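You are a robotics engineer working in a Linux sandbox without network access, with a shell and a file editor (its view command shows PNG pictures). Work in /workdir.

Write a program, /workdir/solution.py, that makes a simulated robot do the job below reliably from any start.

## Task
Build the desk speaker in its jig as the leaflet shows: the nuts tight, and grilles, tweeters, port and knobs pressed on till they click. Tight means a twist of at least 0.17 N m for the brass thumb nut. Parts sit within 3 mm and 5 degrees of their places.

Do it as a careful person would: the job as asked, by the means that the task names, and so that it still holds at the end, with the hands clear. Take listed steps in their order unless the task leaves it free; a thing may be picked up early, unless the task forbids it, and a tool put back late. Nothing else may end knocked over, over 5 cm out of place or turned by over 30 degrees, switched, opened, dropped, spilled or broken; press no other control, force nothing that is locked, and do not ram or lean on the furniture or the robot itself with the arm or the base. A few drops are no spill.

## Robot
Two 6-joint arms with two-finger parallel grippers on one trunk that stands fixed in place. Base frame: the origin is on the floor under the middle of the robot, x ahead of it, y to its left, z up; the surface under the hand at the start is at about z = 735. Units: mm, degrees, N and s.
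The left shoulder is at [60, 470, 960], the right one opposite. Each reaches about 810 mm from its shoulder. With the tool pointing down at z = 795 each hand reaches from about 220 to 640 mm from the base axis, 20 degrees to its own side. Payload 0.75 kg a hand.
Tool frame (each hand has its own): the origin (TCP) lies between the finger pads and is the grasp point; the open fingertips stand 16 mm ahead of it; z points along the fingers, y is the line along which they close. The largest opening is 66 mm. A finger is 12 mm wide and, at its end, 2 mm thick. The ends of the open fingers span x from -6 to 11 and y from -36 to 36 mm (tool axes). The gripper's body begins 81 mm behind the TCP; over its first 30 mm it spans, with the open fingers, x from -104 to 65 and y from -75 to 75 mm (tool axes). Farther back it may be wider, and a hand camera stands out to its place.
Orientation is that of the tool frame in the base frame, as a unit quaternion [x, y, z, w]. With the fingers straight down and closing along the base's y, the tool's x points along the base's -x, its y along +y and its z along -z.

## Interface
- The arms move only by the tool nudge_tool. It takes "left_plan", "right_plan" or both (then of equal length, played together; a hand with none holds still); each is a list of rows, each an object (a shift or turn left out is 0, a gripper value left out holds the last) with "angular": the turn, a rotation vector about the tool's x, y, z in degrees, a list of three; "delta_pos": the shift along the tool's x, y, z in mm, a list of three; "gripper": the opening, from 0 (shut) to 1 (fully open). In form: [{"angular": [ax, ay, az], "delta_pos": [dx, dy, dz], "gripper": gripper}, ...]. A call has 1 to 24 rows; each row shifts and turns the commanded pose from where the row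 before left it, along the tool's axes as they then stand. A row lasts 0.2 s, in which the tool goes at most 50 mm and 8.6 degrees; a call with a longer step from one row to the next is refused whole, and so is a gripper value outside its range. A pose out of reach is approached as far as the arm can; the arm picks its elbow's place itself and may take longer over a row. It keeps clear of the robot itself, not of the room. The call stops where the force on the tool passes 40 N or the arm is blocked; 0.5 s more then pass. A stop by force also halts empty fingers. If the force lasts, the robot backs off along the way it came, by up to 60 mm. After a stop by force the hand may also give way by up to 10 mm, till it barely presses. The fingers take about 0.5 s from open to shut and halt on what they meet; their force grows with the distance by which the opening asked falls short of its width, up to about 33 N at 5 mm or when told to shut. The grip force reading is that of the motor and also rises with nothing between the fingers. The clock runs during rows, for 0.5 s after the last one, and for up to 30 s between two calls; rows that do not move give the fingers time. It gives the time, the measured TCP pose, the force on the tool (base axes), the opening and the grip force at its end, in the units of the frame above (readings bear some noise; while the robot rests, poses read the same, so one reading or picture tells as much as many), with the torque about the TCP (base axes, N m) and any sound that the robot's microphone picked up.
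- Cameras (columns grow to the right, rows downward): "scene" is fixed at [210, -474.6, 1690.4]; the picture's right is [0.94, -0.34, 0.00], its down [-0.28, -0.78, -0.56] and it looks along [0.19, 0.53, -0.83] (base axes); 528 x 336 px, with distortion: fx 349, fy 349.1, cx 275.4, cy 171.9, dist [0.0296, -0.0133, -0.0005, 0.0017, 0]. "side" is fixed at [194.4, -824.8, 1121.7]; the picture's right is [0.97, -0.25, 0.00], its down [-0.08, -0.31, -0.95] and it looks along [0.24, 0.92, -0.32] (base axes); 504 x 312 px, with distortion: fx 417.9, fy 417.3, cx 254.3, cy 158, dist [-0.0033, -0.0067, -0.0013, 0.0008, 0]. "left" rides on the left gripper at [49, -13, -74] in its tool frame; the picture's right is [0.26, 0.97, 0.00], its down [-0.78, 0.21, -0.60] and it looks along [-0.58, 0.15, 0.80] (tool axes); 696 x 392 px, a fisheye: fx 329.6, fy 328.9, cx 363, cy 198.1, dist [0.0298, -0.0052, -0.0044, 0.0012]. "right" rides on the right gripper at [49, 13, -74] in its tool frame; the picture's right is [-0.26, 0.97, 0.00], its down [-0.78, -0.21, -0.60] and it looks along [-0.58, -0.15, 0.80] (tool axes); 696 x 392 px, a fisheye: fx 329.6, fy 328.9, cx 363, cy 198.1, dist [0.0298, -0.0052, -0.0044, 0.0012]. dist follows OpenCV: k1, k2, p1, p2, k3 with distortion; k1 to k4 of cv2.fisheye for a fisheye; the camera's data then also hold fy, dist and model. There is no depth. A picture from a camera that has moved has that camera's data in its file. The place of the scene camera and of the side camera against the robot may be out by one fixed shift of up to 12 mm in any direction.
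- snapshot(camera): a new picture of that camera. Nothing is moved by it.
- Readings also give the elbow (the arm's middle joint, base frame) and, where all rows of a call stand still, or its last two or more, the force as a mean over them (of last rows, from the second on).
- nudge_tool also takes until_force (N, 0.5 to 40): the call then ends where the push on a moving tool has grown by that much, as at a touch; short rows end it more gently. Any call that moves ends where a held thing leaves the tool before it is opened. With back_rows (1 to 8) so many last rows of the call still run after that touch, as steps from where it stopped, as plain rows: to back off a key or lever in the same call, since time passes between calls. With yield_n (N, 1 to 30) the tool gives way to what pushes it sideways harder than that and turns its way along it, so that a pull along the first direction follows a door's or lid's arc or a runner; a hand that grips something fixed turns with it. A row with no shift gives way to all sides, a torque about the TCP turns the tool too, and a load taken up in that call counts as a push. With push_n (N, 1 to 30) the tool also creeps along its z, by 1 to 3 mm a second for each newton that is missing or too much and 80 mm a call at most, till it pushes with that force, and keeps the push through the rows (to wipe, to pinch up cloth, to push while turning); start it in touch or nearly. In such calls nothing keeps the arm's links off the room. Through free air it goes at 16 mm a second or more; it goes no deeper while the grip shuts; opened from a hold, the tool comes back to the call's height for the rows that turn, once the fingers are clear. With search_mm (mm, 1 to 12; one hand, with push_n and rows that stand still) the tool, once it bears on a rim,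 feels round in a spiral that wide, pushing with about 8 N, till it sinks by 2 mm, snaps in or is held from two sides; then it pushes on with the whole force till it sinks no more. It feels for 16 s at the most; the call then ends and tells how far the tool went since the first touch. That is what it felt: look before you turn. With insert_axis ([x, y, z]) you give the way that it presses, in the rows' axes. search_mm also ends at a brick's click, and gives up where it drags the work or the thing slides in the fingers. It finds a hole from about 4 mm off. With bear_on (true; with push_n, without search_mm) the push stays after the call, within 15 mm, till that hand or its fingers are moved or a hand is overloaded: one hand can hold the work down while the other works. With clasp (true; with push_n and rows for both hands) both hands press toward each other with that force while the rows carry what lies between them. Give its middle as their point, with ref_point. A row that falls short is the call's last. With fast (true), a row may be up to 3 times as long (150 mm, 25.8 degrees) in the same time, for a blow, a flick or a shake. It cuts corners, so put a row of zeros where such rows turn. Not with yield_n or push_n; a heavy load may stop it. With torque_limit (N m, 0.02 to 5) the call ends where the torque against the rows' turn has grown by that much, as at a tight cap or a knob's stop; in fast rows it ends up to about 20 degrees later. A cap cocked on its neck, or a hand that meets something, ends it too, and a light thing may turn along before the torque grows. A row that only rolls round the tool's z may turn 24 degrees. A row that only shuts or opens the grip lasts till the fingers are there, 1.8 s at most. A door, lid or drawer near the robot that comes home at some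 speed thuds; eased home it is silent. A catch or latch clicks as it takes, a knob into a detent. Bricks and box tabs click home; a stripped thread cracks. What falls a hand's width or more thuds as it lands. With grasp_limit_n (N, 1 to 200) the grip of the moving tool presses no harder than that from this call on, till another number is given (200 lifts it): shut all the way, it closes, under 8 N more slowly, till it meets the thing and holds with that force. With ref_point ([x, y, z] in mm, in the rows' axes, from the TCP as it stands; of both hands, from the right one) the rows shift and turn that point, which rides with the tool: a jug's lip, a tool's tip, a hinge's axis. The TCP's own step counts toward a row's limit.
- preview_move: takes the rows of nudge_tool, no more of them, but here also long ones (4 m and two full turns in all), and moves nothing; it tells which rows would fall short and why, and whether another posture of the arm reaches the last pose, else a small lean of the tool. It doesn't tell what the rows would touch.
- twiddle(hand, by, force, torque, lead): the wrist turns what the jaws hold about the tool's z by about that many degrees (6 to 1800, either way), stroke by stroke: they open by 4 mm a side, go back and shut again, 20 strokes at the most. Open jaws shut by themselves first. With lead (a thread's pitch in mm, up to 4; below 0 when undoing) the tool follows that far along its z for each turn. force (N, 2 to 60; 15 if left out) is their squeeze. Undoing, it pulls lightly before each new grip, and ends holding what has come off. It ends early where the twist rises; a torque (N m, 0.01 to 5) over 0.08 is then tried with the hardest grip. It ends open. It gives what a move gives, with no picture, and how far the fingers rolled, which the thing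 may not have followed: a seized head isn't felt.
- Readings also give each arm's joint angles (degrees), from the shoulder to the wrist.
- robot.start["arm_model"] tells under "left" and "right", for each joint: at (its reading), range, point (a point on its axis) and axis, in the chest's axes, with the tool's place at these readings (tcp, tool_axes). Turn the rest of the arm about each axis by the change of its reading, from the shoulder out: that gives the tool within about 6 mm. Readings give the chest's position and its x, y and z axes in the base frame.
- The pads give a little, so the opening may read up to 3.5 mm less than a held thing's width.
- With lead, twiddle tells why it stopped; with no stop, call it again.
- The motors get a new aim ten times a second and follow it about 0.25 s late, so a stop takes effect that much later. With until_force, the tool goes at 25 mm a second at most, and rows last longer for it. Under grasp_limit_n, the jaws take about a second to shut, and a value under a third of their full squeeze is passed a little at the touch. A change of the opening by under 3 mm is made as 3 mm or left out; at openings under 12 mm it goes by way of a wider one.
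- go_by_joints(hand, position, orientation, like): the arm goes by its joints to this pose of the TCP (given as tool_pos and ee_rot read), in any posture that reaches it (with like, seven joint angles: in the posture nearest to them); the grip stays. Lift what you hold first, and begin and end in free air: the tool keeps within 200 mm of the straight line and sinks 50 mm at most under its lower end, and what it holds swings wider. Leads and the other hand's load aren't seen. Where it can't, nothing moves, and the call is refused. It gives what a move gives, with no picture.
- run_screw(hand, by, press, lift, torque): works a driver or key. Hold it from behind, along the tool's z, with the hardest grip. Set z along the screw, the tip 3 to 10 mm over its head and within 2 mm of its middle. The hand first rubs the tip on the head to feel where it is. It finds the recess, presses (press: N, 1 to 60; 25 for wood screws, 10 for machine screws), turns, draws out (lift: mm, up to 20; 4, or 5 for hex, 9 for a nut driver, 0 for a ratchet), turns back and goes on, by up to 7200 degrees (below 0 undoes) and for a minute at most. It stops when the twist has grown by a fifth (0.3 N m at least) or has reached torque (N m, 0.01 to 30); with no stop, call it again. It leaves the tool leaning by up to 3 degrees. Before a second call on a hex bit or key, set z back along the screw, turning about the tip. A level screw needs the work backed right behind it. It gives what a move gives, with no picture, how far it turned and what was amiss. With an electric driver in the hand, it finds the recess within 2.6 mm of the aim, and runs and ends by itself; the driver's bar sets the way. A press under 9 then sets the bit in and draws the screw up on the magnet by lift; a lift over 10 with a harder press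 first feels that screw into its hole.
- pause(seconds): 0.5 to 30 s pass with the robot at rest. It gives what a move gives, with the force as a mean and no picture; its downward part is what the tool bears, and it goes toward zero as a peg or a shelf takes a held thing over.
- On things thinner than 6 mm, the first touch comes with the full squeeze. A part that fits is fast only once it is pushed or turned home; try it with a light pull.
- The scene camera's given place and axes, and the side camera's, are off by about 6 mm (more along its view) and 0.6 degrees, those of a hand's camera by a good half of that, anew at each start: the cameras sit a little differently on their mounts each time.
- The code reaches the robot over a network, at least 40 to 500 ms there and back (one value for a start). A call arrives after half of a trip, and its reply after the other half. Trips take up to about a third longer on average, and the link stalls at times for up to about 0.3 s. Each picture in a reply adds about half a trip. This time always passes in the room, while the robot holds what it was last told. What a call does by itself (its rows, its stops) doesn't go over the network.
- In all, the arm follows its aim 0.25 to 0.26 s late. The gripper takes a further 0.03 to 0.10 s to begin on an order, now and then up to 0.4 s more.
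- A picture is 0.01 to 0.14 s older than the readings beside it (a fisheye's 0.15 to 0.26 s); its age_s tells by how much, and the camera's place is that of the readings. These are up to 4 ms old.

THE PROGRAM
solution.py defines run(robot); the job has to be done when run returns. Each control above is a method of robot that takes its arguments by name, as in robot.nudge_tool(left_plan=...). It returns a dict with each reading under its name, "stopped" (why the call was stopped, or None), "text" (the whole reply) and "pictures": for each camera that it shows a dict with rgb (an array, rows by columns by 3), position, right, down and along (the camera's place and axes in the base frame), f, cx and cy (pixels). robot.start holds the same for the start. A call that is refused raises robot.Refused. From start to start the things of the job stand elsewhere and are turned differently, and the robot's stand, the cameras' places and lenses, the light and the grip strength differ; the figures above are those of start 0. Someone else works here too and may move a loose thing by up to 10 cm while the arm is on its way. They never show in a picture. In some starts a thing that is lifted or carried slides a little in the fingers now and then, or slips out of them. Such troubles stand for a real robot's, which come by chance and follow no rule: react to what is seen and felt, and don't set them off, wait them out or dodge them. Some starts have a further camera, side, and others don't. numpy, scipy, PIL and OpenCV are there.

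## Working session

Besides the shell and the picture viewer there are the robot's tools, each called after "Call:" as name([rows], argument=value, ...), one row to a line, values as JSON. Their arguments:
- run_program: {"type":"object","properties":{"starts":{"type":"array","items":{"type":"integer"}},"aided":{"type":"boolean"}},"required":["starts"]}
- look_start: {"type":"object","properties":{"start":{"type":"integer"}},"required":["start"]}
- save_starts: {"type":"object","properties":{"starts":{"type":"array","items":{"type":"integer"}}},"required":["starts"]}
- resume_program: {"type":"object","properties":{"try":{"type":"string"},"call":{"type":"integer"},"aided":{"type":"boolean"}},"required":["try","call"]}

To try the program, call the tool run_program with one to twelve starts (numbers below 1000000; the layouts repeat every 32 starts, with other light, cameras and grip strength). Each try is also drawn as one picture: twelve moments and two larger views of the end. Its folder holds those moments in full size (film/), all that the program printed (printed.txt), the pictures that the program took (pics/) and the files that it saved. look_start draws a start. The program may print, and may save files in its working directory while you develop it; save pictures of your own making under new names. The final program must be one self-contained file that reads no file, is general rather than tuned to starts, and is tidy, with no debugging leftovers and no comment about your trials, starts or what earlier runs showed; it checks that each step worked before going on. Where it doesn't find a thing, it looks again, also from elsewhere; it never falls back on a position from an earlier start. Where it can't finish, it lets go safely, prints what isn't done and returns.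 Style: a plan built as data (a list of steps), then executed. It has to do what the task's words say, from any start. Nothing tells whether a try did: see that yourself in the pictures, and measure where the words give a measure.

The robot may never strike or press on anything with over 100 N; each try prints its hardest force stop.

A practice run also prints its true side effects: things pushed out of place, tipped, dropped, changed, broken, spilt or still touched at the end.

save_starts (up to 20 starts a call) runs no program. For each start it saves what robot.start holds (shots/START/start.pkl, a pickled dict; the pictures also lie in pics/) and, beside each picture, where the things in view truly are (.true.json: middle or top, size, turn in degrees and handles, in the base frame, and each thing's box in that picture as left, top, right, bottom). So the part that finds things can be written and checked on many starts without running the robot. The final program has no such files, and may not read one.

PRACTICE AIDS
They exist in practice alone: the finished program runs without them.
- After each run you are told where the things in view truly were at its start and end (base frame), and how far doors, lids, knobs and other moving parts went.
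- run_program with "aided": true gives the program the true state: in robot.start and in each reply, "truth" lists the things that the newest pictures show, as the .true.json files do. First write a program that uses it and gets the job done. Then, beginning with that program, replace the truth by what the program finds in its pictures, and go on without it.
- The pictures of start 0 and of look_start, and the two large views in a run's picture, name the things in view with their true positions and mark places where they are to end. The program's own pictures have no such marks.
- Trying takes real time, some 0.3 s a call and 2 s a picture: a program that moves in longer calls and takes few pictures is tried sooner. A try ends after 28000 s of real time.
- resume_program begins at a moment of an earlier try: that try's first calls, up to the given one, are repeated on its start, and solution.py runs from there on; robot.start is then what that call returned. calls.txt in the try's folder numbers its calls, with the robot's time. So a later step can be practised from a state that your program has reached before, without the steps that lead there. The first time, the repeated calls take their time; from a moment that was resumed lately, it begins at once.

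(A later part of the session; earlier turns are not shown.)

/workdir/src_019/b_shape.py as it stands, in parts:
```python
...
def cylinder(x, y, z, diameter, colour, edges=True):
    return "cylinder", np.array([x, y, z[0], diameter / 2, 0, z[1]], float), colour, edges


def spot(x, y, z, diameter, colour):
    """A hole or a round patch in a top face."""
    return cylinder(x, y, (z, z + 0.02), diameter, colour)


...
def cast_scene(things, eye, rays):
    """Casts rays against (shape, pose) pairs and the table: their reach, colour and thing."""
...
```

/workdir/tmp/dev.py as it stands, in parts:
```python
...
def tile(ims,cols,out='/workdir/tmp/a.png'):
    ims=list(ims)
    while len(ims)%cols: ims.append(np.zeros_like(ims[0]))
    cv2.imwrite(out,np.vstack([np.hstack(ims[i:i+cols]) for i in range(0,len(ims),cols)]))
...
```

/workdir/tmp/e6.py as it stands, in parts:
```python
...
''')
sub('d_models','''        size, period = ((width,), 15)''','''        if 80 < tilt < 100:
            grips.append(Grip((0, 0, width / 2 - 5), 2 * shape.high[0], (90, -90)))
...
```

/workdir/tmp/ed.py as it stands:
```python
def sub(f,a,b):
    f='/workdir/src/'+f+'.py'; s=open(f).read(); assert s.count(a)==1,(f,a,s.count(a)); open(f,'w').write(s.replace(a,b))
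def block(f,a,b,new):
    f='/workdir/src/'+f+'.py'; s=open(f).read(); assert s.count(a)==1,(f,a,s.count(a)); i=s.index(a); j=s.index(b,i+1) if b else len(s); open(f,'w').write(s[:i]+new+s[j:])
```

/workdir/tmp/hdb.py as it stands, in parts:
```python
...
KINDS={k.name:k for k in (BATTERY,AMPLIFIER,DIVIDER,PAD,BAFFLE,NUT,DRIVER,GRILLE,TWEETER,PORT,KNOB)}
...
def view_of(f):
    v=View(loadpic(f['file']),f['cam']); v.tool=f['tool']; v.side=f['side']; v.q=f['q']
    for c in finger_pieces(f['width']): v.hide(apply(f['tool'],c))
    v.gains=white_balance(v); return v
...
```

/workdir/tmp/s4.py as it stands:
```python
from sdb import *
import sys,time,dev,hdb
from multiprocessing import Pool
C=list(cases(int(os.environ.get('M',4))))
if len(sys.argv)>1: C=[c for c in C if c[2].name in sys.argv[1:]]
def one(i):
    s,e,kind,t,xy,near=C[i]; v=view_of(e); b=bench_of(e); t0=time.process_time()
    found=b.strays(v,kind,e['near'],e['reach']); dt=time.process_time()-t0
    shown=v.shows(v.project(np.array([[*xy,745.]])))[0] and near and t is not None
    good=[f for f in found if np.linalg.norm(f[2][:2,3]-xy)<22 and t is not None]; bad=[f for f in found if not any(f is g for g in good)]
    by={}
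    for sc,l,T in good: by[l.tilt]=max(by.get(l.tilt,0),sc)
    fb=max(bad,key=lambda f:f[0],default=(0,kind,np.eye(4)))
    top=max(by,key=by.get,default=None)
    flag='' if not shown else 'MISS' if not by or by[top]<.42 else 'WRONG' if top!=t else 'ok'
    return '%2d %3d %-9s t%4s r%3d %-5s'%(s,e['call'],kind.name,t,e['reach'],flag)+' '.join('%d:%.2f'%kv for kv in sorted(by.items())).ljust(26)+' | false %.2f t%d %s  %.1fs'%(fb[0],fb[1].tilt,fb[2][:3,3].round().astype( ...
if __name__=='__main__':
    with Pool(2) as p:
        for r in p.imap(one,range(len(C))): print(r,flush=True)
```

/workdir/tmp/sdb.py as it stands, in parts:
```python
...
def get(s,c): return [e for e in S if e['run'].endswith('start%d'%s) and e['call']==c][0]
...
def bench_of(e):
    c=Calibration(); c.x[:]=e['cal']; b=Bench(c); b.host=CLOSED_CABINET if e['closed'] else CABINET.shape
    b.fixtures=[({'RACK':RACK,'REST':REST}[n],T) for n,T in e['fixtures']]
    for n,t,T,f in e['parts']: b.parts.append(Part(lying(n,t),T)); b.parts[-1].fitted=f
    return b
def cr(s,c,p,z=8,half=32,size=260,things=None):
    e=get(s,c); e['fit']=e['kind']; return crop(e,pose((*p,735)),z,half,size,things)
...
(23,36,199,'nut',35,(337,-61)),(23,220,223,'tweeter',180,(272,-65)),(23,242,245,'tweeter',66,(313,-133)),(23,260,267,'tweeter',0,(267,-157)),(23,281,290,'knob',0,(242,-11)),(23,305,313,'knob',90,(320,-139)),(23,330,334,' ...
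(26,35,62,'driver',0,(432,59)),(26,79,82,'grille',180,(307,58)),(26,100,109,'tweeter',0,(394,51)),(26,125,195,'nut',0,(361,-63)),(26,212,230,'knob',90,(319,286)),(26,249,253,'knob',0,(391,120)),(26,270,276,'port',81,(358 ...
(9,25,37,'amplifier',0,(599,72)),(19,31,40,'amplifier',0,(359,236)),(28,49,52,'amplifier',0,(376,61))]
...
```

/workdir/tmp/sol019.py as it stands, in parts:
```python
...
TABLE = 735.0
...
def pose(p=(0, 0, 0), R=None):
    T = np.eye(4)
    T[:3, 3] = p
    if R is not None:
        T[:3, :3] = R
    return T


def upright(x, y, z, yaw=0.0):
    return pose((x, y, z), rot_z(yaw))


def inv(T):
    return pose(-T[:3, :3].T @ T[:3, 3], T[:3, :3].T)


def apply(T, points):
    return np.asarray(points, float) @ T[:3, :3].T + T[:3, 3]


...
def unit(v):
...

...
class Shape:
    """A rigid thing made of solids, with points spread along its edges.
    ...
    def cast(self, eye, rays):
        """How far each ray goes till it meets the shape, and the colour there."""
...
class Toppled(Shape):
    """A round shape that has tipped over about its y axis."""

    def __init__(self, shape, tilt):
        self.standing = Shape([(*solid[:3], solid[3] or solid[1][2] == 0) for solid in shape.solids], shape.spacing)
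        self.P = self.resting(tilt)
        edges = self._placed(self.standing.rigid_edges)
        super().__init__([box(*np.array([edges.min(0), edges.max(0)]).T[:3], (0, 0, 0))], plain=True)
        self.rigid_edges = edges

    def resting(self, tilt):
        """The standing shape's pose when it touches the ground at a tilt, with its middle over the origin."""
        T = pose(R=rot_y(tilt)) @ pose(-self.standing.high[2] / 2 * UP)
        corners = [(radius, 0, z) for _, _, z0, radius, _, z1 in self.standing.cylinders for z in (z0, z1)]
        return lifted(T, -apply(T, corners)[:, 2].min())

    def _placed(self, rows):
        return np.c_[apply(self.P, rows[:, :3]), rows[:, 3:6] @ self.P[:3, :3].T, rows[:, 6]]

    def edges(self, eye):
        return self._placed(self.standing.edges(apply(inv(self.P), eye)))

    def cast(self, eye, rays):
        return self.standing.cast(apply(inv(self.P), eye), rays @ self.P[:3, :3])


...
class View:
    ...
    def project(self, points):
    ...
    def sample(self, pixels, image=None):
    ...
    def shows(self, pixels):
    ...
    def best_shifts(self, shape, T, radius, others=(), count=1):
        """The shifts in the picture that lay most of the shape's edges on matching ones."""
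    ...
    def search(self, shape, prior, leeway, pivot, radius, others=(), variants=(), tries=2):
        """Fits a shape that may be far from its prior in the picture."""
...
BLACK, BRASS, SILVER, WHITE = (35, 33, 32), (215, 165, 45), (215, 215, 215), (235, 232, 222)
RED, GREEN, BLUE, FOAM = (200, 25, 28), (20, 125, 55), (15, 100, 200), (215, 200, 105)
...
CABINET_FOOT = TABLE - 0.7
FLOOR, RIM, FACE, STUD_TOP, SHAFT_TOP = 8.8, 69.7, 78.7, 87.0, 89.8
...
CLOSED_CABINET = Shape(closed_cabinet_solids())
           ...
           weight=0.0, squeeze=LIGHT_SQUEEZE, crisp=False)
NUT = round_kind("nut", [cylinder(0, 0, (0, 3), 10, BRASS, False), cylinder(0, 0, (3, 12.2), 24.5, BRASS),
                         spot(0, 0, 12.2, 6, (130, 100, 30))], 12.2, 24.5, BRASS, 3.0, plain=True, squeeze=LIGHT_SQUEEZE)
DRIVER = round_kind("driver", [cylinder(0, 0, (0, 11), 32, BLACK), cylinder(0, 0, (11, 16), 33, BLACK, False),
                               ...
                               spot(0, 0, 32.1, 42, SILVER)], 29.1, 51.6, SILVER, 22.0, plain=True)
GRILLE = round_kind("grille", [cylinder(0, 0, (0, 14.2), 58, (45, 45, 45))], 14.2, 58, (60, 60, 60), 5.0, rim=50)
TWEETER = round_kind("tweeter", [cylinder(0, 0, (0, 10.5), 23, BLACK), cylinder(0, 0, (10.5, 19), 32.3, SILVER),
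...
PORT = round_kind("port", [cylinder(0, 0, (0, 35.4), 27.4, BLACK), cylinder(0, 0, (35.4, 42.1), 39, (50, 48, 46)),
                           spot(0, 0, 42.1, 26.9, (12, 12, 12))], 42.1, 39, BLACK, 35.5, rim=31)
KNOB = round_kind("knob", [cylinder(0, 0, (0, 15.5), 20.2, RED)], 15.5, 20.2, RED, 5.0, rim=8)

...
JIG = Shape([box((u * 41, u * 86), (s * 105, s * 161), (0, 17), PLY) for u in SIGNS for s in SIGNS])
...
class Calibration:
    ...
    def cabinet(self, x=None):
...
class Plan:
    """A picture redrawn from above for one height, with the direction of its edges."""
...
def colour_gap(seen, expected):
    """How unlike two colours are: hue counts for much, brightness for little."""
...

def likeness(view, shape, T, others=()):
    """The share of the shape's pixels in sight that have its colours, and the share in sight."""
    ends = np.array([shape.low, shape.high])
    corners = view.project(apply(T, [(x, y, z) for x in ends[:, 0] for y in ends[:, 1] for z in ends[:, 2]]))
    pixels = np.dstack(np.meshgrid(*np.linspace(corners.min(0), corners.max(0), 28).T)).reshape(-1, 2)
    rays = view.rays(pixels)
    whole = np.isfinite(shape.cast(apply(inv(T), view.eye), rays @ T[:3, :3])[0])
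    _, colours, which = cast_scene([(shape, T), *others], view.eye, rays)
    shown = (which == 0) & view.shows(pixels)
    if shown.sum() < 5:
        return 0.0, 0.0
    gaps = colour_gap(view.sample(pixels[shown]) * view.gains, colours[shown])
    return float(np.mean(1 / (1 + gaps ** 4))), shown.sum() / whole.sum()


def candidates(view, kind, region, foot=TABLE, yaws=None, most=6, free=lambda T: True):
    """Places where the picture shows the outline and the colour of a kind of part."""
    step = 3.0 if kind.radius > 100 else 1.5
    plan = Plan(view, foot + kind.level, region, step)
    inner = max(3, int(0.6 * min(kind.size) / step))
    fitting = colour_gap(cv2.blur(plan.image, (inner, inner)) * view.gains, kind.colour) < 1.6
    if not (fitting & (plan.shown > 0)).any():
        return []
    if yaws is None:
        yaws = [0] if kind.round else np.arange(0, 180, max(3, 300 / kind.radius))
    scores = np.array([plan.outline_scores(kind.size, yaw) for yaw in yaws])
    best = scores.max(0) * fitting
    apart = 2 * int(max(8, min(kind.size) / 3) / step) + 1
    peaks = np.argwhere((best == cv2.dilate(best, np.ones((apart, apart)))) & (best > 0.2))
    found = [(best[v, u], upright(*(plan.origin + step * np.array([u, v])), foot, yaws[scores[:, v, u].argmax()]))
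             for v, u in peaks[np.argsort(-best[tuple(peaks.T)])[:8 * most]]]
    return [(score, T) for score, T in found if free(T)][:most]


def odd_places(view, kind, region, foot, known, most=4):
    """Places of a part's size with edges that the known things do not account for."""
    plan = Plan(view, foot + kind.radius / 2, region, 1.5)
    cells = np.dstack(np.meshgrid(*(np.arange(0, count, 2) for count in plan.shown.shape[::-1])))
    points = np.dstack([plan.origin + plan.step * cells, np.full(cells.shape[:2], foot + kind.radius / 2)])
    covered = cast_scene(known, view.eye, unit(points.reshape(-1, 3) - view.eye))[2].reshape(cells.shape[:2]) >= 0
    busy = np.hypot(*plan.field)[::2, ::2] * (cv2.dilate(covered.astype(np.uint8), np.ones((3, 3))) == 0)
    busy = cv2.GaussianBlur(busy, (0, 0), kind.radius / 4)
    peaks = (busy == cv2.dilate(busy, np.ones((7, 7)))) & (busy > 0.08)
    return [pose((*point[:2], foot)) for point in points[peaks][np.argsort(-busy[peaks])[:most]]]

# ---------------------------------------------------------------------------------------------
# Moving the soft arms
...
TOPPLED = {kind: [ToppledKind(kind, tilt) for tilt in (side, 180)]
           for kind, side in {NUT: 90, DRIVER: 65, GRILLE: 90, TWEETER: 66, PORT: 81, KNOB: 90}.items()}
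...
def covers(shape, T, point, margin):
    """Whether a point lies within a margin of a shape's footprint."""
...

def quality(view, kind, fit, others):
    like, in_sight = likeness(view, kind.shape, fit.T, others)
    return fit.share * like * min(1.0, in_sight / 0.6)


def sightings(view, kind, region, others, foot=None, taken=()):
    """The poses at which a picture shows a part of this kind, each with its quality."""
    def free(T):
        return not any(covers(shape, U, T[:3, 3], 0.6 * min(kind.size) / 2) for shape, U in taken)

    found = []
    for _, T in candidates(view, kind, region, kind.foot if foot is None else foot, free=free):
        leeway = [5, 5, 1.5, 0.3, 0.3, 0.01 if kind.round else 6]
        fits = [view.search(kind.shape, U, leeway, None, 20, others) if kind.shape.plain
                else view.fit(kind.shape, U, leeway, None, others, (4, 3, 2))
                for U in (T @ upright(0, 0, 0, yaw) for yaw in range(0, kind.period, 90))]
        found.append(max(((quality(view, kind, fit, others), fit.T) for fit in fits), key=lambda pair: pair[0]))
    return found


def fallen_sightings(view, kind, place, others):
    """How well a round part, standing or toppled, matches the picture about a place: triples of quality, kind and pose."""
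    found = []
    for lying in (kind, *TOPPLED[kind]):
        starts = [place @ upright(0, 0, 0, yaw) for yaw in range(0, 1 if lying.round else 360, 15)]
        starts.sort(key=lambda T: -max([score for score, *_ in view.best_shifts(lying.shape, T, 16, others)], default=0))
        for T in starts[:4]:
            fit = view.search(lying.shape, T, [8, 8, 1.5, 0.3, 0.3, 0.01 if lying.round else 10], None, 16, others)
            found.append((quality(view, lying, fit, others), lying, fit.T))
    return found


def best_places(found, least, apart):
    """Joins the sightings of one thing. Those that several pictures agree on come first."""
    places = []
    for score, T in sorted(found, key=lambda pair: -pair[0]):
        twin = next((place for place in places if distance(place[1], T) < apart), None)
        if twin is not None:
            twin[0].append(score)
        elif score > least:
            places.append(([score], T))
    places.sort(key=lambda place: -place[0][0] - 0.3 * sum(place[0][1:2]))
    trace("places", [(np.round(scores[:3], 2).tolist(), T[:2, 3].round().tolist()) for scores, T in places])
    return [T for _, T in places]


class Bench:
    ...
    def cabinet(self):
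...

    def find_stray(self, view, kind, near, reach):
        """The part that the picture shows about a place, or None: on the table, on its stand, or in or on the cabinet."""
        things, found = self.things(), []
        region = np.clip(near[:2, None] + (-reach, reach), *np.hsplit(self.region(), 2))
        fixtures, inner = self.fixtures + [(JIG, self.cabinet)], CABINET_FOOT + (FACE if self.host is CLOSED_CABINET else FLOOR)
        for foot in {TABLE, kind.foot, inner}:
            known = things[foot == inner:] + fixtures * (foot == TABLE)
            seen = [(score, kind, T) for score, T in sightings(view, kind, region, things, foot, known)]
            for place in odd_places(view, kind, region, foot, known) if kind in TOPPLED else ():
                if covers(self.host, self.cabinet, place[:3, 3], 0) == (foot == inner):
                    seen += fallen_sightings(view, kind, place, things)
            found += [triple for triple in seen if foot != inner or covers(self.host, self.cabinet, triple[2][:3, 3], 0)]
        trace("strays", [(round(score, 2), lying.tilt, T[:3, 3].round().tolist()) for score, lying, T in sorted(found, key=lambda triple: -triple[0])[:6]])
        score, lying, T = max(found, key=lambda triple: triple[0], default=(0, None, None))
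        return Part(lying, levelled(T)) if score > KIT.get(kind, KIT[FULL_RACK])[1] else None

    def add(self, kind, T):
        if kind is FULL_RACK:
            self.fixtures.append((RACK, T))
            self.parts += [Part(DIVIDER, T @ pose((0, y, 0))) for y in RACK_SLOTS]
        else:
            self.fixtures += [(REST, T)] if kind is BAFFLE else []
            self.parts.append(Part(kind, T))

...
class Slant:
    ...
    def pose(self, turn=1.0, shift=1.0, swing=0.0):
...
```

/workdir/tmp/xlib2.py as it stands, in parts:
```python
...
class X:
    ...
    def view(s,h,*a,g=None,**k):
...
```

```bash
cd /workdir/tmp; cat > e1.py <<'E'
exec(open('ed.py').read())
block('f_find','def odd_places(',None,'''def odd_places(view, kind, region, foot, known, most=4):
    """Places of a part's size, with edges or with its body's colour, that the known things do not account for."""
    plan = Plan(view, foot + kind.radius / 2, region, 1.5)
    cells = np.dstack(np.meshgrid(*(np.arange(0, count, 2) for count in plan.shown.shape[::-1])))
    points = np.dstack([plan.origin + plan.step * cells, np.full(cells.shape[:2], foot + kind.radius / 2)])
    covered = cast_scene(known, view.eye, unit(points.reshape(-1, 3) - view.eye))[2].reshape(cells.shape[:2]) >= 0
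    tinted = (colour_gap(plan.image * view.gains, kind.shape.colours[0]) < 0.75) * plan.shown
    busy = (np.hypot(*plan.field) + tinted)[::2, ::2] * (cv2.dilate(covered.astype(np.uint8), np.ones((3, 3))) == 0)
    busy = cv2.GaussianBlur(busy, (0, 0), kind.radius / 5)
    peaks = (busy == cv2.dilate(busy, np.ones((7, 7)))) & (busy > 0.08)
    return [pose((*point[:2], foot)) for point in points[peaks][np.argsort(-busy[peaks])[:most]]]
''')
block('h_bench','def fallen_sightings(','def best_places(','''def fallen_sightings(view, kind, place, others):
    """How well a round part, standing or toppled, matches the picture about a place: triples of quality, kind and pose."""
    found, radius = [], 2 * int(np.clip(0.3 * kind.radius * view.focal[0] / np.linalg.norm(place[:3, 3] - view.eye), 7, 20))
    for lying in (kind, *TOPPLED[kind]):
        starts = [place @ upright(0, 0, 0, yaw) for yaw in range(0, 1 if lying.round else 360, 15)]
        starts.sort(key=lambda T: -max([score for score, *_ in view.best_shifts(lying.shape, T, radius, others)], default=0))
        for T in starts[:4]:
            fit = view.search(lying.shape, T, [12, 12, 1.5, 0.3, 0.3, 0.01 if lying.round else 10], None, radius, others)
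            found.append((quality(view, lying, fit, others), lying, fit.T))
    return found


''')
block('h_bench','    def find_stray(','    def add(','''    def strays(self, view, kind, near, reach):
        """What the picture shows of a kind about a place: on the table, on its stand, or in or on the cabinet."""
        things, found = self.things(), []
        region = np.clip(near[:2, None] + (-reach, reach), *np.hsplit(self.region(), 2))
        inner = CABINET_FOOT + (FACE if self.host is CLOSED_CABINET else FLOOR)
        for foot in {TABLE, kind.foot, inner}:
            known = things[foot == inner:] + self.fixtures * (foot == TABLE)
            seen = [(score, kind, T) for score, T in sightings(view, kind, region, things, foot, known)]
            for place in odd_places(view, kind, region, foot, known + [(JIG, self.cabinet)]) if kind in TOPPLED else ():
                if covers(self.host, self.cabinet, place[:3, 3], 0) == (foot == inner):
                    seen += fallen_sightings(view, kind, place, things)
            found += [triple for triple in seen if covers(self.host, self.cabinet, triple[2][:3, 3], 0) == (foot == inner)]
        return found

''')
sub('d_models','''spot(0, 0, 12.2, 6, (130, 100, 30))], 12.2''','''*[spot(0, 0, z, 6, (130, 100, 30)) for z in (-0.02, 12.2)]], 12.2''')
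sub('d_models','''spot(0, 0, 42.1, 26.9, (12, 12, 12))], 42.1''','''spot(0, 0, 42.1, 26.9, (12, 12, 12)), spot(0, 0, -0.02, 23, (12, 12, 12))], 42.1''')
sub('d_models','''[cylinder(0, 0, (0, 15.5), 20.2, RED)]''','''[cylinder(0, 0, (0, 15.5), 20.2, RED), spot(0, 0, -0.02, 6.3, (80, 10, 12))]''')
sub('d_models','''cylinder(0, 0, (3, 12.2), 24.5, BRASS)''','''cylinder(0, 0, (3, 12.2), 24.3, BRASS)''')
E
python e1.py; grep -n "solid\[1\]\[2\] == 0" ../src/b_shape.py; time python s4.py
```

```text
163:        self.standing = Shape([(*solid[:3], solid[3] or solid[1][2] == 0) for solid in shape.solids], shape.spacing)
 4  45 knob      t  90 r170 MISS 0:0.32 90:0.42 180:0.27    | false 0.30 t90 [527, -45, 743]  1.8s
 4  48 knob      t  90 r170                                 | false 0.42 t90 [537, -8, 743]  1.8s
 4  51 knob      t  90 r170 ok   0:0.45 90:0.70 180:0.40    | false 0.22 t90 [226, -5, 735]  1.5s
 4  54 knob      t  90 r 42 ok   0:0.46 90:0.67 180:0.42    | false 0.04 t0 [338, -21, 735]  0.4s
 4  89 knob      t   0 r170 ok   0:0.85 90:0.38 180:0.70    | false 0.18 t90 [339, -22, 736]  1.2s
 4  92 knob      t   0 r 40 ok   0:0.87 90:0.43 180:0.69    | false 0.10 t0 [258, -113, 735]  0.8s
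 4 108 port      t 180 r170 ok   0:0.25 81:0.27 180:0.43    | false 0.18 t180 [227, -96, 735]  2.5s
 4 111 port      t 180 r170                                 | false 0.48 t81 [576, -238, 734]  3.8s
 4 114 port      t 180 r170 ok   0:0.20 81:0.21 180:0.43    | false 0.14 t81 [390, -60, 735]  2.5s
 4 118 port      t 180 r170                                 | false 0.21 t180 [336, -11, 735]  5.4s
 4 138 port      t 180 r170                                 | false 0.09 t81 [672, -76, 736]  4.3s
 4 142 port      t 180 r170                                 | false 0.42 t180 [589, -231, 735]  3.6s
 4 257 driver    t  65 r170 MISS 0:0.18                     | false 0.28 t65 [395, -9, 735]  4.6s
 4 260 driver    t  65 r170 MISS                            | false 0.38 t65 [654, 10, 735]  5.4s
 4 263 driver    t  65 r170 ok   0:0.41 65:0.59 180:0.29    | false 0.24 t0 [339, -82, 735]  5.4s
 4 267 driver    t  65 r170 MISS 0:0.08 65:0.36 180:0.24    | false 0.24 t65 [284, 33, 735]  4.7s
 4 284 driver    t  65 r170                                 | false 0.33 t65 [663, 13, 736]  5.2s
 4 288 driver    t  65 r170                                 | false 0.35 t180 [594, -235, 735]  3.7s
 7  34 driver    t   0 r170 ok   0:0.82                     | false 0.30 t0 [465, -120, 733]  4.8s
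 7  37 driver    t   0 r 55 ok   0:0.81                     | false 0.20 t0 [375, -26, 735]  1.4s
 7  40 driver    t   0 r170 ok   0:0.86                     | false 0.32 t65 [404, 36, 735]  5.6s
 7  43 driver    t   0 r 55 ok   0:0.82                     | false 0.24 t0 [373, -24, 735]  1.3s
 7  69 driver    t   0 r170                                 | false 0.24 t0 [675, 48, 735]  5.2s
 7  81 driver    t   0 r170                                 | false 0.38 t65 [561, -325, 735]  3.5s
17  34 driver    t  65 r170 ok   0:0.22 65:0.67 180:0.19    | false 0.24 t65 [272, 29, 735]  3.5s
17  37 driver    t  65 r 64 ok   0:0.25 65:0.64 180:0.19    | false 0.13 t0 [391, 55, 735]  1.1s
17  57 driver    t   0 r170 ok   0:0.79                     | false 0.23 t65 [277, -199, 735]  4.1s
17  60 driver    t   0 r 55 ok   0:0.81                     | false 0.25 t65 [366, -251, 735]  0.8s
17  76 grille    t   0 r170 WRONG0:0.78 90:0.45 180:0.78    | false 0.39 t90 [276, 35, 735]  1.7s
17  79 grille    t   0 r 59 WRONG0:0.64 90:0.40 180:0.70    | false 0.00 t0 [0, 0, 0]  0.5s
17  98 grille    t 180 r170 ok   0:0.83 90:0.28 180:0.83    | false 0.24 t90 [286, 150, 736]  2.1s
17 101 grille    t 180 r 59 WRONG0:0.84 90:0.28 180:0.83    | false 0.00 t0 [0, 0, 0]  0.5s
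17 118 knob      tNone r170                                 | false 0.23 t0 [577, 147, 743]  2.0s
17 121 knob      tNone r170                                 | false 0.21 t90 [598, -15, 743]  1.8s
17 264 tweeter   t 180 r170 ok   0:0.48 66:0.35 180:0.63    | false 0.28 t66 [283, 26, 735]  2.1s
17 267 tweeter   t 180 r 46 ok   0:0.52 66:0.39 180:0.58    | false 0.12 t66 [397, -46, 735]  0.9s
17 286 tweeter   t  66 r170 ok   0:0.21 66:0.53 180:0.22    | false 0.32 t66 [328, 135, 735]  2.1s
17 289 tweeter   t  66 r 50 ok   0:0.18 66:0.49 180:0.21    | false 0.29 t66 [396, 245, 735]  1.2s
17 309 tweeter   t   0 r170 ok   0:0.81 66:0.36 180:0.36    | false 0.23 t180 [399, 281, 735]  2.3s
17 312 tweeter   t   0 r 46 ok   0:0.80 66:0.27 180:0.33    | false 0.34 t66 [331, 130, 735]  1.4s
17 329 port      t  81 r170 ok   0:0.31 81:0.50 180:0.21    | false 0.10 t0 [296, 56, 735]  3.5s
17 332 port      t  81 r170 ok   0:0.28 81:0.51 180:0.19    | false 0.11 t81 [677, -81, 734]  4.0s
17 335 port      t  81 r170 ok   0:0.19 81:0.46 180:0.23    | false 0.14 t0 [440, 68, 735]  4.5s
17 338 port      t  81 r170 ok   0:0.20 81:0.49 180:0.20    | false 0.09 t81 [491, 7, 743]  4.9s
17 347 port      t  81 r170                                 | false 0.21 t81 [453, 121, 735]  3.8s
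17 351 port      t  81 r170                                 | false 0.20 t81 [642, -83, 736]  4.2s
23  36 nut       t  35 r170 MISS 0:0.37 90:0.40 180:0.30    | false 0.61 t90 [489, 126, 743]  3.5s
23  39 nut       t  35 r170 MISS 0:0.36 90:0.36 180:0.28    | false 0.67 t90 [489, 46, 743]  3.3s
23  47 nut       t  35 r170 WRONG0:0.56 90:0.39 180:0.44    | false 0.31 t0 [413, 110, 743]  2.8s
23  50 nut       t  35 r 42 WRONG0:0.45 90:0.34 180:0.32    | false 0.24 t0 [354, -39, 735]  1.5s
23  43 nut       t  35 r 43                                 | false 0.30 t90 [482, 79, 743]  1.4s
23  57 nut       t  35 r 43                                 | false 0.33 t90 [493, 44, 743]  1.8s
23 220 tweeter   t 180 r170      0:0.47 66:0.57 180:0.70    | false 0.28 t180 [356, -16, 735]  2.3s
23 223 tweeter   t 180 r 46 ok   0:0.50 66:0.33 180:0.73    | false 0.03 t0 [252, -101, 735]  0.6s
23 242 tweeter   t  66 r170 ok   0:0.33 66:0.77 180:0.24    | false 0.28 t66 [188, -167, 735]  2.4s
23 245 tweeter   t  66 r 50 ok   0:0.18 66:0.71 180:0.17    | false 0.12 t66 [277, -108, 735]  1.9s
23 264 tweeter   t   0 r170 ok   0:0.75 66:0.47 180:0.51    | false 0.46 t66 [181, -185, 735]  2.1s
23 267 tweeter   t   0 r 46 ok   0:0.74 66:0.32 180:0.55    | false 0.17 t0 [248, -122, 735]  1.1s
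23 281 knob      t   0 r170      0:0.29 90:0.24 180:0.28    | false 0.26 t0 [335, -63, 735]  2.2s
23 284 knob      t   0 r170                                 | false 0.39 t90 [497, 34, 743]  2.0s
23 287 knob      t   0 r170 ok   0:0.89 90:0.31 180:0.72    | false 0.23 t90 [356, -16, 735]  1.7s
23 290 knob      t   0 r 40 ok   0:0.87 90:0.25 180:0.72    | false 0.00 t0 [0, 0, 0]  0.2s
23 310 knob      t  90 r170 ok   0:0.38 90:0.59 180:0.26    | false 0.26 t90 [363, -16, 735]  1.6s
23 313 knob      t  90 r 42 ok   0:0.32 90:0.53 180:0.19    | false 0.15 t90 [280, -113, 734]  0.5s
23 331 knob      t   0 r170 ok   0:0.87 90:0.36 180:0.72    | false 0.29 t90 [357, -13, 735]  1.1s
23 334 knob      t   0 r 40 ok   0:0.87 90:0.34 180:0.71    | false 0.07 t180 [281, -104, 735]  0.6s
23 349 port      t  81 r170 ok   0:0.24 81:0.65 180:0.23    | false 0.16 t81 [359, 169, 735]  2.6s
23 353 port      t  81 r 60 ok   0:0.18 81:0.46 180:0.26    | false 0.18 t81 [346, 9, 735]  2.4s
23 357 port      t  81 r170 ok   0:0.24 81:0.46 180:0.19    | false 0.17 t81 [325, 39, 735]  3.9s
23 360 port      t  81 r170 ok   0:0.20 81:0.57 180:0.23    | false 0.26 t180 [264, -136, 735]  4.7s
23 386 port      t  81 r170                                 | false 0.10 t180 [609, 137, 735]  4.2s
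23 390 port      t  81 r170                                 | false 0.39 t0 [524, -209, 735]  3.4s
26  35 driver    t   0 r170 ok   0:0.70 65:0.32 180:0.18    | false 0.24 t0 [413, 18, 735]  4.9s
26  38 driver    t   0 r170 ok   0:0.89 65:0.31             | false 0.33 t180 [456, 95, 735]  5.5s
26  41 driver    t   0 r 55 ok   0:0.77 65:0.41 180:0.14    | false 0.23 t65 [436, 6, 735]  2.8s
26  44 driver    t   0 r170 ok   0:0.78 180:0.19            | false 0.37 t65 [409, 51, 735]  3.9s
26  56 driver    t   0 r170                                 | false 0.35 t0 [646, 130, 735]  5.3s
26  59 driver    t   0 r170      0:0.75 65:0.37 180:0.15    | false 0.24 t65 [276, 249, 734]  4.8s
26  79 grille    t 180 r170 WRONG0:0.74                     | false 0.46 t90 [286, 94, 734]  2.5s
26  82 grille    t 180 r 59 WRONG0:0.79 90:0.24 180:0.78    | false 0.07 t0 [320, 5, 735]  0.7s
26 100 tweeter   t   0 r170 MISS 0:0.32 66:0.38 180:0.41    | false 0.35 t66 [449, -11, 736]  2.5s
26 103 tweeter   t   0 r170 WRONG0:0.27 66:0.29 180:0.42    | false 0.31 t180 [626, 234, 735]  2.3s
26 106 tweeter   t   0 r170 WRONG0:0.38 66:0.59 180:0.36    | false 0.26 t66 [445, 19, 735]  2.3s
26 109 tweeter   t   0 r 50 ok   0:0.53 66:0.33 180:0.52    | false 0.29 t180 [452, 94, 735]  1.6s
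26 125 nut       t   0 r170 ok   0:0.63 90:0.23 180:0.40    | false 0.24 t0 [445, -115, 735]  2.0s
26 128 nut       t   0 r 42 ok   0:0.47 90:0.18 180:0.31    | false 0.07 t90 [344, -17, 735]  1.0s
26 131 nut       t   0 r170 ok   0:0.93 90:0.35 180:0.69    | false 0.26 t90 [488, -116, 735]  2.1s
26 134 nut       t   0 r 42 ok   0:0.46 90:0.18 180:0.32    | false 0.08 t0 [337, -16, 735]  0.8s
26 160 nut       t   0 r170                                 | false 0.36 t90 [478, 63, 743]  3.0s
26 164 nut       t   0 r170                                 | false 0.38 t0 [646, -196, 735]  2.9s
26 227 knob      t  90 r170 ok   0:0.45 90:0.66 180:0.33    | false 0.20 t90 [391, 236, 735]  1.8s
26 230 knob      t  90 r 42 ok   0:0.32 90:0.53 180:0.26    | false 0.09 t90 [291, 334, 735]  1.4s
26 212 knob      t  90 r170                                 | false 0.32 t90 [564, 138, 743]  2.0s
26 215 knob      t  90 r170                                 | false 0.42 t90 [644, 238, 735]  1.8s
26 250 knob      t   0 r170 ok   0:0.88 90:0.37 180:0.87    | false 0.17 t90 [446, -62, 736]  1.9s
26 253 knob      t   0 r 40 ok   0:0.89 90:0.33 180:0.88    | false 0.07 t90 [420, 72, 735]  0.7s
26 270 port      t  81 r170 ok   0:0.27 81:0.51 180:0.26    | false 0.39 t81 [426, 48, 736]  3.6s
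26 273 port      t  81 r170 ok   0:0.25 81:0.54 180:0.24    | false 0.31 t81 [538, -111, 735]  3.5s
26 276 port      t  81 r 60 ok   0:0.21 81:0.60 180:0.26    | false 0.24 t81 [352, -27, 737]  2.9s
26 296 port      t  81 r170 ok   0:0.24 81:0.70 180:0.28    | false 0.39 t81 [521, -118, 735]  3.6s
26 299 port      t  81 r 60 ok   0:0.15 81:0.72 180:0.24    | false 0.06 t0 [309, -176, 735]  1.9s
26 317 port      t   0 r170 ok   0:0.73 81:0.31 180:0.31    | false 0.46 t81 [431, 30, 735]  3.0s
26 320 port      t   0 r 49 ok   0:0.76 81:0.24             | false 0.16 t180 [322, -142, 736]  1.6s
 9  25 amplifier t   0 r170 ok   0:0.56                     | false 0.17 t0 [609, 47, 735]  5.2s
 9  28 amplifier t   0 r 66 ok   0:0.56                     | false 0.20 t0 [619, 101, 735]  4.8s
 9  34 amplifier t   0 r170 ok   0:0.55                     | false 0.16 t0 [596, 36, 733]  5.0s
 9  37 amplifier t   0 r 66 ok   0:0.56                     | false 0.19 t0 [614, 104, 736]  4.8s
19  31 amplifier t   0 r170      0:0.21                     | false 0.17 t0 [518, 216, 743]  5.0s
19  34 amplifier t   0 r170                                 | false 0.10 t0 [463, 208, 744]  4.9s
19  37 amplifier t   0 r170 ok   0:0.68                     | false 0.15 t0 [365, 259, 735]  4.7s
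19  40 amplifier t   0 r 66 ok   0:0.65                     | false 0.15 t0 [368, 262, 734]  4.5s
28  49 amplifier t   0 r170 ok   0:0.73                     | false 0.14 t0 [381, 85, 735]  5.1s
28  52 amplifier t   0 r 66 ok   0:0.77                     | false 0.16 t0 [390, 31, 734]  5.0s
real	2m43.831s
user	5m20.877s
sys	0m0.735s
```

```bash
cd /workdir/tmp; cat > s5.py <<'E'
from sdb import *
L=[(26,100,(394,51)),(26,109,(394,51)),(17,267,(350,11)),(23,223,(272,-65)),(26,250,(391,120)),(26,253,(391,120)),(4,257,(380,-39)),(4,267,(380,-39)),(4,108,(322,-48)),(23,50,(337,-61)),(26,128,(361,-63)),(17,335,(431,41))]
tile([cr(s,c,p,half=45,size=240) for s,c,p in L],4)
E
python s5.py
```

```text
(no output)
```

View /workdir/tmp/a.png

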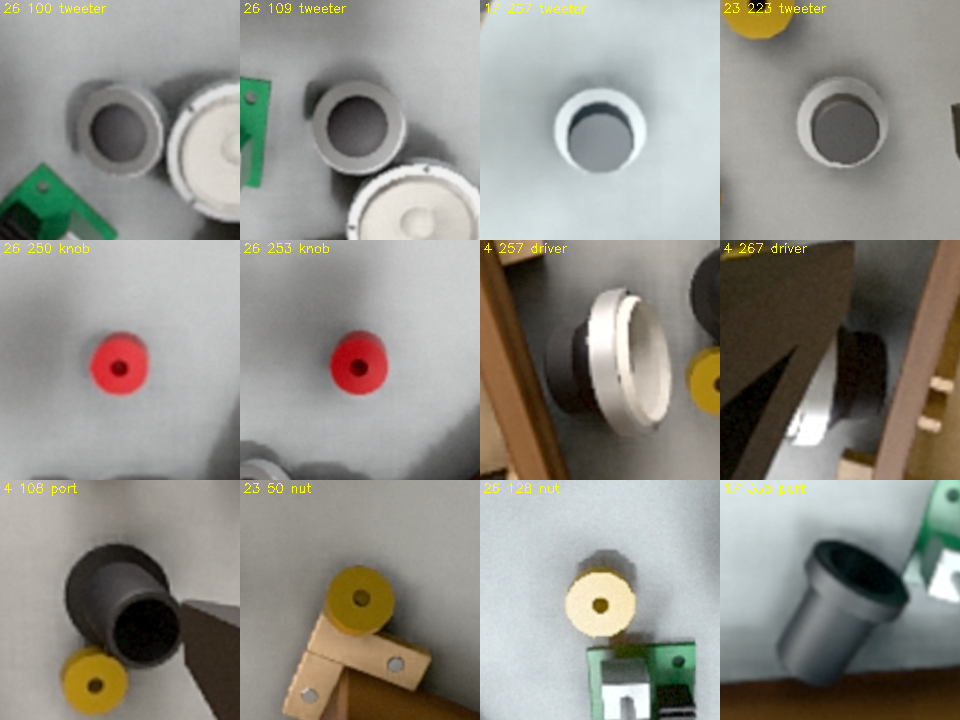

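```bash
cd /workdir/tmp; cat > e2.py <<'E'
exec(open('ed.py').read())
block('f_find','def likeness(','def candidates(','''def patch(view, shape, T, others):
    """The shape's pixels in sight, as they show and as they should, and what share of it they are."""
    ends = np.array([shape.low, shape.high])
    corners = view.project(apply(T, [(x, y, z) for x in ends[:, 0] for y in ends[:, 1] for z in ends[:, 2]]))
    pixels = np.dstack(np.meshgrid(*np.linspace(corners.min(0), corners.max(0), 28).T)).reshape(-1, 2)
    rays = view.rays(pixels)
    whole = np.isfinite(shape.cast(apply(inv(T), view.eye), rays @ T[:3, :3])[0])
    _, colours, which = cast_scene([(shape, T), *others], view.eye, rays)
    shown = (which == 0) & view.shows(pixels)
    return view.sample(pixels)[shown] * view.gains, colours[shown], shown.sum() / max(whole.sum(), 1)


def likeness(view, shape, T, others=()):
    """The share of the shape's pixels that have its colours, lessened where much of it is hidden."""
    seen, expected, in_sight = patch(view, shape, T, others)
    return np.mean(1 / (1 + colour_gap(seen, expected) ** 4)) * min(1.0, in_sight / 0.6) if len(seen) > 4 else 0.0


def pattern_match(view, shape, T, others):
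    """How well the light and the dark within the shape's outline agree with the picture, from -1 to 1."""
    seen, expected = (np.log(colours.mean(1) + 25) for colours in patch(view, shape, T, others)[:2])
    return unit(seen - seen.mean()) @ unit(expected - expected.mean()) if len(seen) > 4 else 0.0


''')
block('h_bench','def quality(','def sightings(','''def quality(view, kind, fit, others):
    return fit.share * likeness(view, kind.shape, fit.T, others)


''')
sub('h_bench','''        return found

    def add(''','''        return [(score * (0.85 + 0.3 * pattern_match(view, lying.shape, T, things)), lying, T) for score, lying, T in found]

    def add(''')
sub('b_shape','''        self.standing = Shape([(*solid[:3], solid[3] or solid[1][2] == 0) for solid in shape.solids], shape.spacing)
''','''        self.standing = Shape([(kind, size, self.LIT_BLACK if 30 < max(colour) < 60 else colour, edges or size[2] == 0)
                               for kind, size, colour, edges in shape.solids], shape.spacing)
''')
sub('b_shape','''    """A round shape that has tipped over about its y axis."""

''','''    """A round shape that has tipped over about its y axis, so that the light falls on its dark sides."""

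    LIT_BLACK = (90, 90, 90)

''')
sub('d_models','''[cylinder(0, 0, (0, 14.2), 58, (45, 45, 45))], 14.2''','''[cylinder(0, 0, (0, 14.2), 58, (45, 45, 45)), cylinder(0, 0, (-0.02, 0), 54, (12, 12, 12), False),
                               cylinder(0, 0, (-0.04, -0.02), 46, (110, 110, 110), False)], 14.2''')
E
python e2.py; grep -n "likeness(" ../src/*.py; sed -i "s/(26,249,253,'knob',0,/(26,249,253,'knob',180,/" sdb.py; time python s4.py knob grille tweeter port driver | cut -c1-100 | grep -v "^.\{29\}      *| false 0.[0-2]"
```

```text
../src/f_find.py:71:def likeness(view, shape, T, others=()):
../src/h_bench.py:31:    return fit.share * likeness(view, kind.shape, fit.T, others)
 4  45 knob      t  90 r170 MISS 0:0.27 90:0.33 180:0.24    | false 0.33 t90 [530, -34, 743]  2.4s
 4  48 knob      t  90 r170                                 | false 0.35 t90 [537, -8, 743]  2.4s
 4  51 knob      t  90 r170 ok   0:0.42 90:0.54 180:0.33    | false 0.23 t90 [226, -5, 735]  2.0s
 4  54 knob      t  90 r 42 ok   0:0.41 90:0.51 180:0.35    | false 0.04 t0 [338, -21, 735]  0.6s
 4  89 knob      t   0 r170 ok   0:0.61 90:0.39 180:0.54    | false 0.14 t90 [339, -22, 736]  1.6s
 4  92 knob      t   0 r 40 ok   0:0.72 90:0.38 180:0.58    | false 0.08 t0 [258, -113, 735]  1.1s
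 4 108 port      t 180 r170 ok   0:0.21 81:0.22 180:0.55    | false 0.24 t81 [387, -50, 735]  3.3s
 4 111 port      t 180 r170                                 | false 0.39 t81 [585, -234, 735]  4.6s
 4 114 port      t 180 r170 ok   0:0.19 81:0.23 180:0.43    | false 0.18 t81 [390, -60, 735]  2.9s
 4 142 port      t 180 r170                                 | false 0.37 t180 [587, -229, 735]  4.0s
 4 257 driver    t  65 r170 MISS 0:0.16                     | false 0.29 t65 [394, 3, 735]  5.0s
 4 260 driver    t  65 r170 MISS                            | false 0.35 t65 [387, 0, 735]  5.7s
 4 263 driver    t  65 r170 ok   0:0.37 65:0.57 180:0.33    | false 0.24 t0 [339, -82, 735]  5.9s
 4 267 driver    t  65 r170 MISS 0:0.07 65:0.34 180:0.14    | false 0.21 t65 [284, 33, 735]  4.9s
 4 284 driver    t  65 r170                                 | false 0.30 t65 [663, 13, 736]  5.5s
 4 288 driver    t  65 r170                                 | false 0.31 t180 [594, -235, 735]  4.2s
 7  34 driver    t   0 r170 ok   0:0.79                     | false 0.30 t0 [465, -120, 733]  5.3s
 7  37 driver    t   0 r 55 ok   0:0.76                     | false 0.18 t0 [375, -26, 735]  1.6s
 7  40 driver    t   0 r170 ok   0:0.80                     | false 0.34 t65 [404, 36, 735]  5.3s
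 7  43 driver    t   0 r 55 ok   0:0.76                     | false 0.22 t65 [388, 64, 735]  1.1s
 7  81 driver    t   0 r170                                 | false 0.42 t65 [566, -323, 735]  3.3s
17  34 driver    t  65 r170 ok   0:0.19 65:0.71             | false 0.25 t65 [272, 29, 735]  3.4s
17  37 driver    t  65 r 64 ok   0:0.21 65:0.70 180:0.22    | false 0.11 t0 [391, 55, 735]  1.0s
17  57 driver    t   0 r170 ok   0:0.85                     | false 0.26 t65 [357, -217, 735]  4.0s
17  60 driver    t   0 r 55 ok   0:0.83                     | false 0.30 t65 [366, -251, 735]  0.8s
17  76 grille    t   0 r170 ok   0:0.78 90:0.46 180:0.62    | false 0.32 t90 [276, 35, 735]  1.7s
17  79 grille    t   0 r 59 ok   0:0.60 90:0.46 180:0.60    | false 0.00 t0 [0, 0, 0]  0.6s
17  98 grille    t 180 r170 ok   0:0.76 90:0.33 180:0.77    | false 0.27 t90 [435, 2, 735]  2.1s
17 101 grille    t 180 r 59 ok   0:0.73 90:0.38 180:0.80    | false 0.00 t0 [0, 0, 0]  0.6s
17 264 tweeter   t 180 r170 ok   0:0.49 66:0.36 180:0.78    | false 0.26 t66 [283, 26, 735]  2.4s
17 267 tweeter   t 180 r 46 ok   0:0.55 66:0.39 180:0.81    | false 0.11 t66 [404, -45, 735]  1.1s
17 286 tweeter   t  66 r170 ok   0:0.22 66:0.60 180:0.24    | false 0.31 t66 [328, 135, 735]  2.3s
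17 289 tweeter   t  66 r 50 ok   0:0.19 66:0.54 180:0.27    | false 0.36 t66 [396, 245, 735]  1.4s
17 309 tweeter   t   0 r170 ok   0:0.90 66:0.37 180:0.58    | false 0.26 t66 [435, 114, 735]  2.5s
17 312 tweeter   t   0 r 46 ok   0:0.90 66:0.27 180:0.54    | false 0.34 t66 [331, 130, 735]  1.5s
17 329 port      t  81 r170 ok   0:0.30 81:0.51 180:0.17    | false 0.13 t81 [336, 66, 735]  3.2s
17 332 port      t  81 r170 ok   0:0.27 81:0.46 180:0.13    | false 0.20 t81 [677, -88, 734]  3.7s
17 335 port      t  81 r170 ok   0:0.16 81:0.52 180:0.22    | false 0.26 t81 [336, 149, 735]  4.0s
17 338 port      t  81 r170 ok   0:0.18 81:0.47 180:0.17    | false 0.12 t81 [443, -95, 735]  4.2s
17 347 port      t  81 r170                                 | false 0.37 t81 [452, 121, 735]  3.5s
23 220 tweeter   t 180 r170      0:0.50 66:0.60 180:0.78    | false 0.26 t66 [188, -116, 735]  2.1s
23 223 tweeter   t 180 r 46 ok   0:0.53 66:0.34 180:0.90    | false 0.02 t0 [252, -101, 735]  0.5s
23 242 tweeter   t  66 r170 ok   0:0.30 66:0.82 180:0.35    | false 0.28 t66 [188, -167, 735]  2.0s
23 245 tweeter   t  66 r 50 ok   0:0.18 66:0.73 180:0.20    | false 0.13 t180 [334, -66, 735]  1.7s
23 264 tweeter   t   0 r170 ok   0:0.84 66:0.47 180:0.70    | false 0.51 t66 [181, -185, 735]  2.1s
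23 267 tweeter   t   0 r 46 ok   0:0.82 66:0.31 180:0.64    | false 0.13 t0 [248, -122, 735]  1.0s
23 281 knob      t   0 r170      0:0.28 90:0.22 180:0.27    | false 0.24 t180 [335, -63, 735]  2.1s
23 284 knob      t   0 r170                                 | false 0.33 t90 [497, 34, 743]  2.0s
23 287 knob      t   0 r170 ok   0:0.63 90:0.26 180:0.57    | false 0.25 t90 [356, -16, 735]  1.8s
23 290 knob      t   0 r 40 ok   0:0.57 90:0.24 180:0.56    | false 0.00 t0 [0, 0, 0]  0.2s
23 310 knob      t  90 r170 ok   0:0.32 90:0.52 180:0.22    | false 0.22 t90 [363, -16, 735]  1.6s
23 313 knob      t  90 r 42 ok   0:0.28 90:0.45 180:0.16    | false 0.13 t90 [280, -113, 734]  0.6s
23 331 knob      t   0 r170 ok   0:0.77 90:0.29 180:0.64    | false 0.26 t90 [357, -13, 735]  1.2s
23 334 knob      t   0 r 40 ok   0:0.86 90:0.25 180:0.65    | false 0.07 t180 [281, -104, 735]  0.6s
23 349 port      t  81 r170 ok   0:0.24 81:0.60 180:0.31    | false 0.26 t180 [355, 154, 735]  2.6s
23 353 port      t  81 r 60 MISS 0:0.16 81:0.39 180:0.18    | false 0.22 t81 [340, 9, 735]  2.5s
23 357 port      t  81 r170 MISS 0:0.22 81:0.18 180:0.23    | false 0.20 t81 [437, -122, 735]  3.9s
23 360 port      t  81 r170 ok   0:0.19 81:0.55 180:0.21    | false 0.28 t180 [264, -136, 735]  4.6s
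23 390 port      t  81 r170                                 | false 0.44 t81 [524, -216, 736]  3.5s
26  35 driver    t   0 r170 ok   0:0.63 65:0.31 180:0.21    | false 0.27 t65 [444, 11, 735]  4.9s
26  38 driver    t   0 r170 ok   0:0.78 65:0.33             | false 0.34 t180 [456, 95, 735]  5.5s
26  41 driver    t   0 r 55 ok   0:0.69 65:0.43 180:0.22    | false 0.33 t65 [436, 12, 735]  2.8s
26  44 driver    t   0 r170 ok   0:0.79 180:0.24            | false 0.46 t65 [409, 51, 735]  3.9s
26  56 driver    t   0 r170                                 | false 0.31 t0 [646, 130, 735]  5.4s
26  59 driver    t   0 r170      0:0.84 65:0.34 180:0.24    | false 0.20 t65 [276, 249, 734]  4.9s
26  79 grille    t 180 r170 WRONG0:0.62 180:0.29            | false 0.41 t90 [289, 71, 736]  2.6s
26  82 grille    t 180 r 59 ok   0:0.68 90:0.37 180:0.79    | false 0.07 t0 [320, 5, 735]  0.7s
26 100 tweeter   t   0 r170 WRONG0:0.33 66:0.37 180:0.43    | false 0.35 t66 [449, -11, 736]  2.8s
26 103 tweeter   t   0 r170 MISS 0:0.30 66:0.30 180:0.36    | false 0.29 t180 [626, 234, 735]  2.5s
26 106 tweeter   t   0 r170 WRONG0:0.41 66:0.62 180:0.35    | false 0.19 t66 [393, 223, 735]  2.5s
26 109 tweeter   t   0 r 50 ok   0:0.57 66:0.32 180:0.57    | false 0.24 t180 [452, 94, 735]  1.7s
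26 227 knob      t  90 r170 ok   0:0.45 90:0.57 180:0.28    | false 0.19 t90 [390, 240, 735]  1.9s
26 230 knob      t  90 r 42 ok   0:0.31 90:0.42 180:0.22    | false 0.07 t90 [291, 334, 735]  1.5s
26 215 knob      t  90 r170                                 | false 0.35 t90 [644, 238, 735]  1.9s
26 250 knob      t 180 r170 ok   0:0.74 90:0.34 180:0.90    | false 0.16 t90 [446, -58, 736]  2.1s
26 253 knob      t 180 r 40 ok   0:0.74 90:0.28 180:0.89    | false 0.06 t90 [420, 72, 735]  0.8s
26 270 port      t  81 r170 ok   0:0.25 81:0.47 180:0.19    | false 0.40 t81 [415, 45, 735]  4.0s
26 273 port      t  81 r170 ok   0:0.23 81:0.58 180:0.22    | false 0.25 t180 [509, -119, 734]  3.9s
26 276 port      t  81 r 60 ok   0:0.19 81:0.51 180:0.23    | false 0.22 t180 [346, -30, 735]  3.0s
26 296 port      t  81 r170 ok   0:0.23 81:0.72 180:0.20    | false 0.34 t81 [429, 38, 736]  3.8s
26 299 port      t  81 r 60 ok   0:0.14 81:0.69 180:0.24    | false 0.08 t180 [276, -70, 735]  2.0s
26 317 port      t   0 r170 ok   0:0.82 81:0.25 180:0.33    | false 0.34 t81 [431, 30, 736]  3.0s
26 320 port      t   0 r 49 ok   0:0.86 81:0.20 180:0.40    | false 0.14 t0 [324, -144, 734]  1.7s
real	2m10.841s
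user	4m14.857s
sys	0m0.522s
```

```bash
cd /workdir/tmp; cat > e3.py <<'E'
exec(open('ed.py').read())
sub('h_bench','''        return [(score * (0.85 + 0.3 * pattern_match(view, lying.shape, T, things)), lying, T) for score, lying, T in found]
''','''        return [(score * (0.9 + 0.25 * max(0, pattern_match(view, lying.shape, T, things)) + 0.05 * (lying is kind)), lying, T)
                for score, lying, T in found]
''')
E
python e3.py; cat > s6.py <<'E'
from sdb import *
for s,c,xy in ((4,257,(380,-39)),(4,260,(380,-39)),(23,357,(313,18)),(4,45,(305,-10))):
    e=get(s,c); v=view_of(e); b=bench_of(e); kind=KINDS[e['kind']]
    region=np.clip(e['near'][:2,None]+(-170,170),*np.hsplit(b.region(),2))
    known=b.things()+b.fixtures+[(JIG,b.cabinet)]
    print(s,c,v.eye,b.cabinet[:2,3],[p[:2,3].round().tolist() for p in odd_places(v,kind,region,TABLE,known,8)])
    print('  known near',[(p.kind.name,p.T[:2,3].round().tolist()) for p in b.parts if np.linalg.norm(p.T[:2,3]-xy)<90])
    f=sorted(fallen_sightings(v,kind,upright(*xy,735),b.things()),key=lambda f:-f[0])[:2]
    print('  ',[(round(a,2),l.tilt,T[:3,3].round().tolist()) for a,l,T in f])
E
python s6.py
```

```text
4 257 [ 382.41 -107.43  979.94] [475.54  29.77] [[328.0, -52.0], [385.0, -4.0], [226.0, -70.0], [514.0, -157.0], [472.0, -130.0], [295.0, 137.0], [571.0, -208.0]]
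  known near []
   [(np.float64(0.6), 65, [378.0, -40.0, 735.0]), (np.float64(0.59), 65, [378.0, -40.0, 735.0])]
4 260 [409.   -84.23 980.06] [475.54  29.77] [[385.0, -7.0], [481.0, -157.0], [637.0, 113.0], [637.0, 8.0], [637.0, -175.0], [571.0, -208.0], [334.0, 92.0], [292.0, 89.0]]
  known near []
   [(np.float64(0.65), 65, [378.0, -39.0, 736.0]), (np.float64(0.64), 65, [378.0, -39.0, 736.0])]
23 357 [387.45 -59.26 984.1 ] [430.82  85.54] [[332.0, 21.0], [608.0, 138.0], [440.0, -123.0], [596.0, 12.0], [593.0, 66.0], [599.0, -186.0], [458.0, -72.0], [413.0, -69.0]]
  known near [('amplifier', [310.0, 66.0])]
   [(np.float64(0.46), 81, [315.0, 16.0, 735.0]), (np.float64(0.37), 81, [315.0, 16.0, 735.0])]
4 45 [368.96 -88.59 980.22] [475.54  29.77] [[310.0, -6.0], [391.0, -57.0], [232.0, -63.0], [334.0, -27.0], [346.0, -9.0], [388.0, 12.0], [226.0, -21.0], [385.0, 63.0]]
  known near [('amplifier', [311.0, 56.0])]
   [(np.float64(0.42), 90, [307.0, -10.0, 734.0]), (np.float64(0.41), 90, [306.0, -10.0, 734.0])]
```

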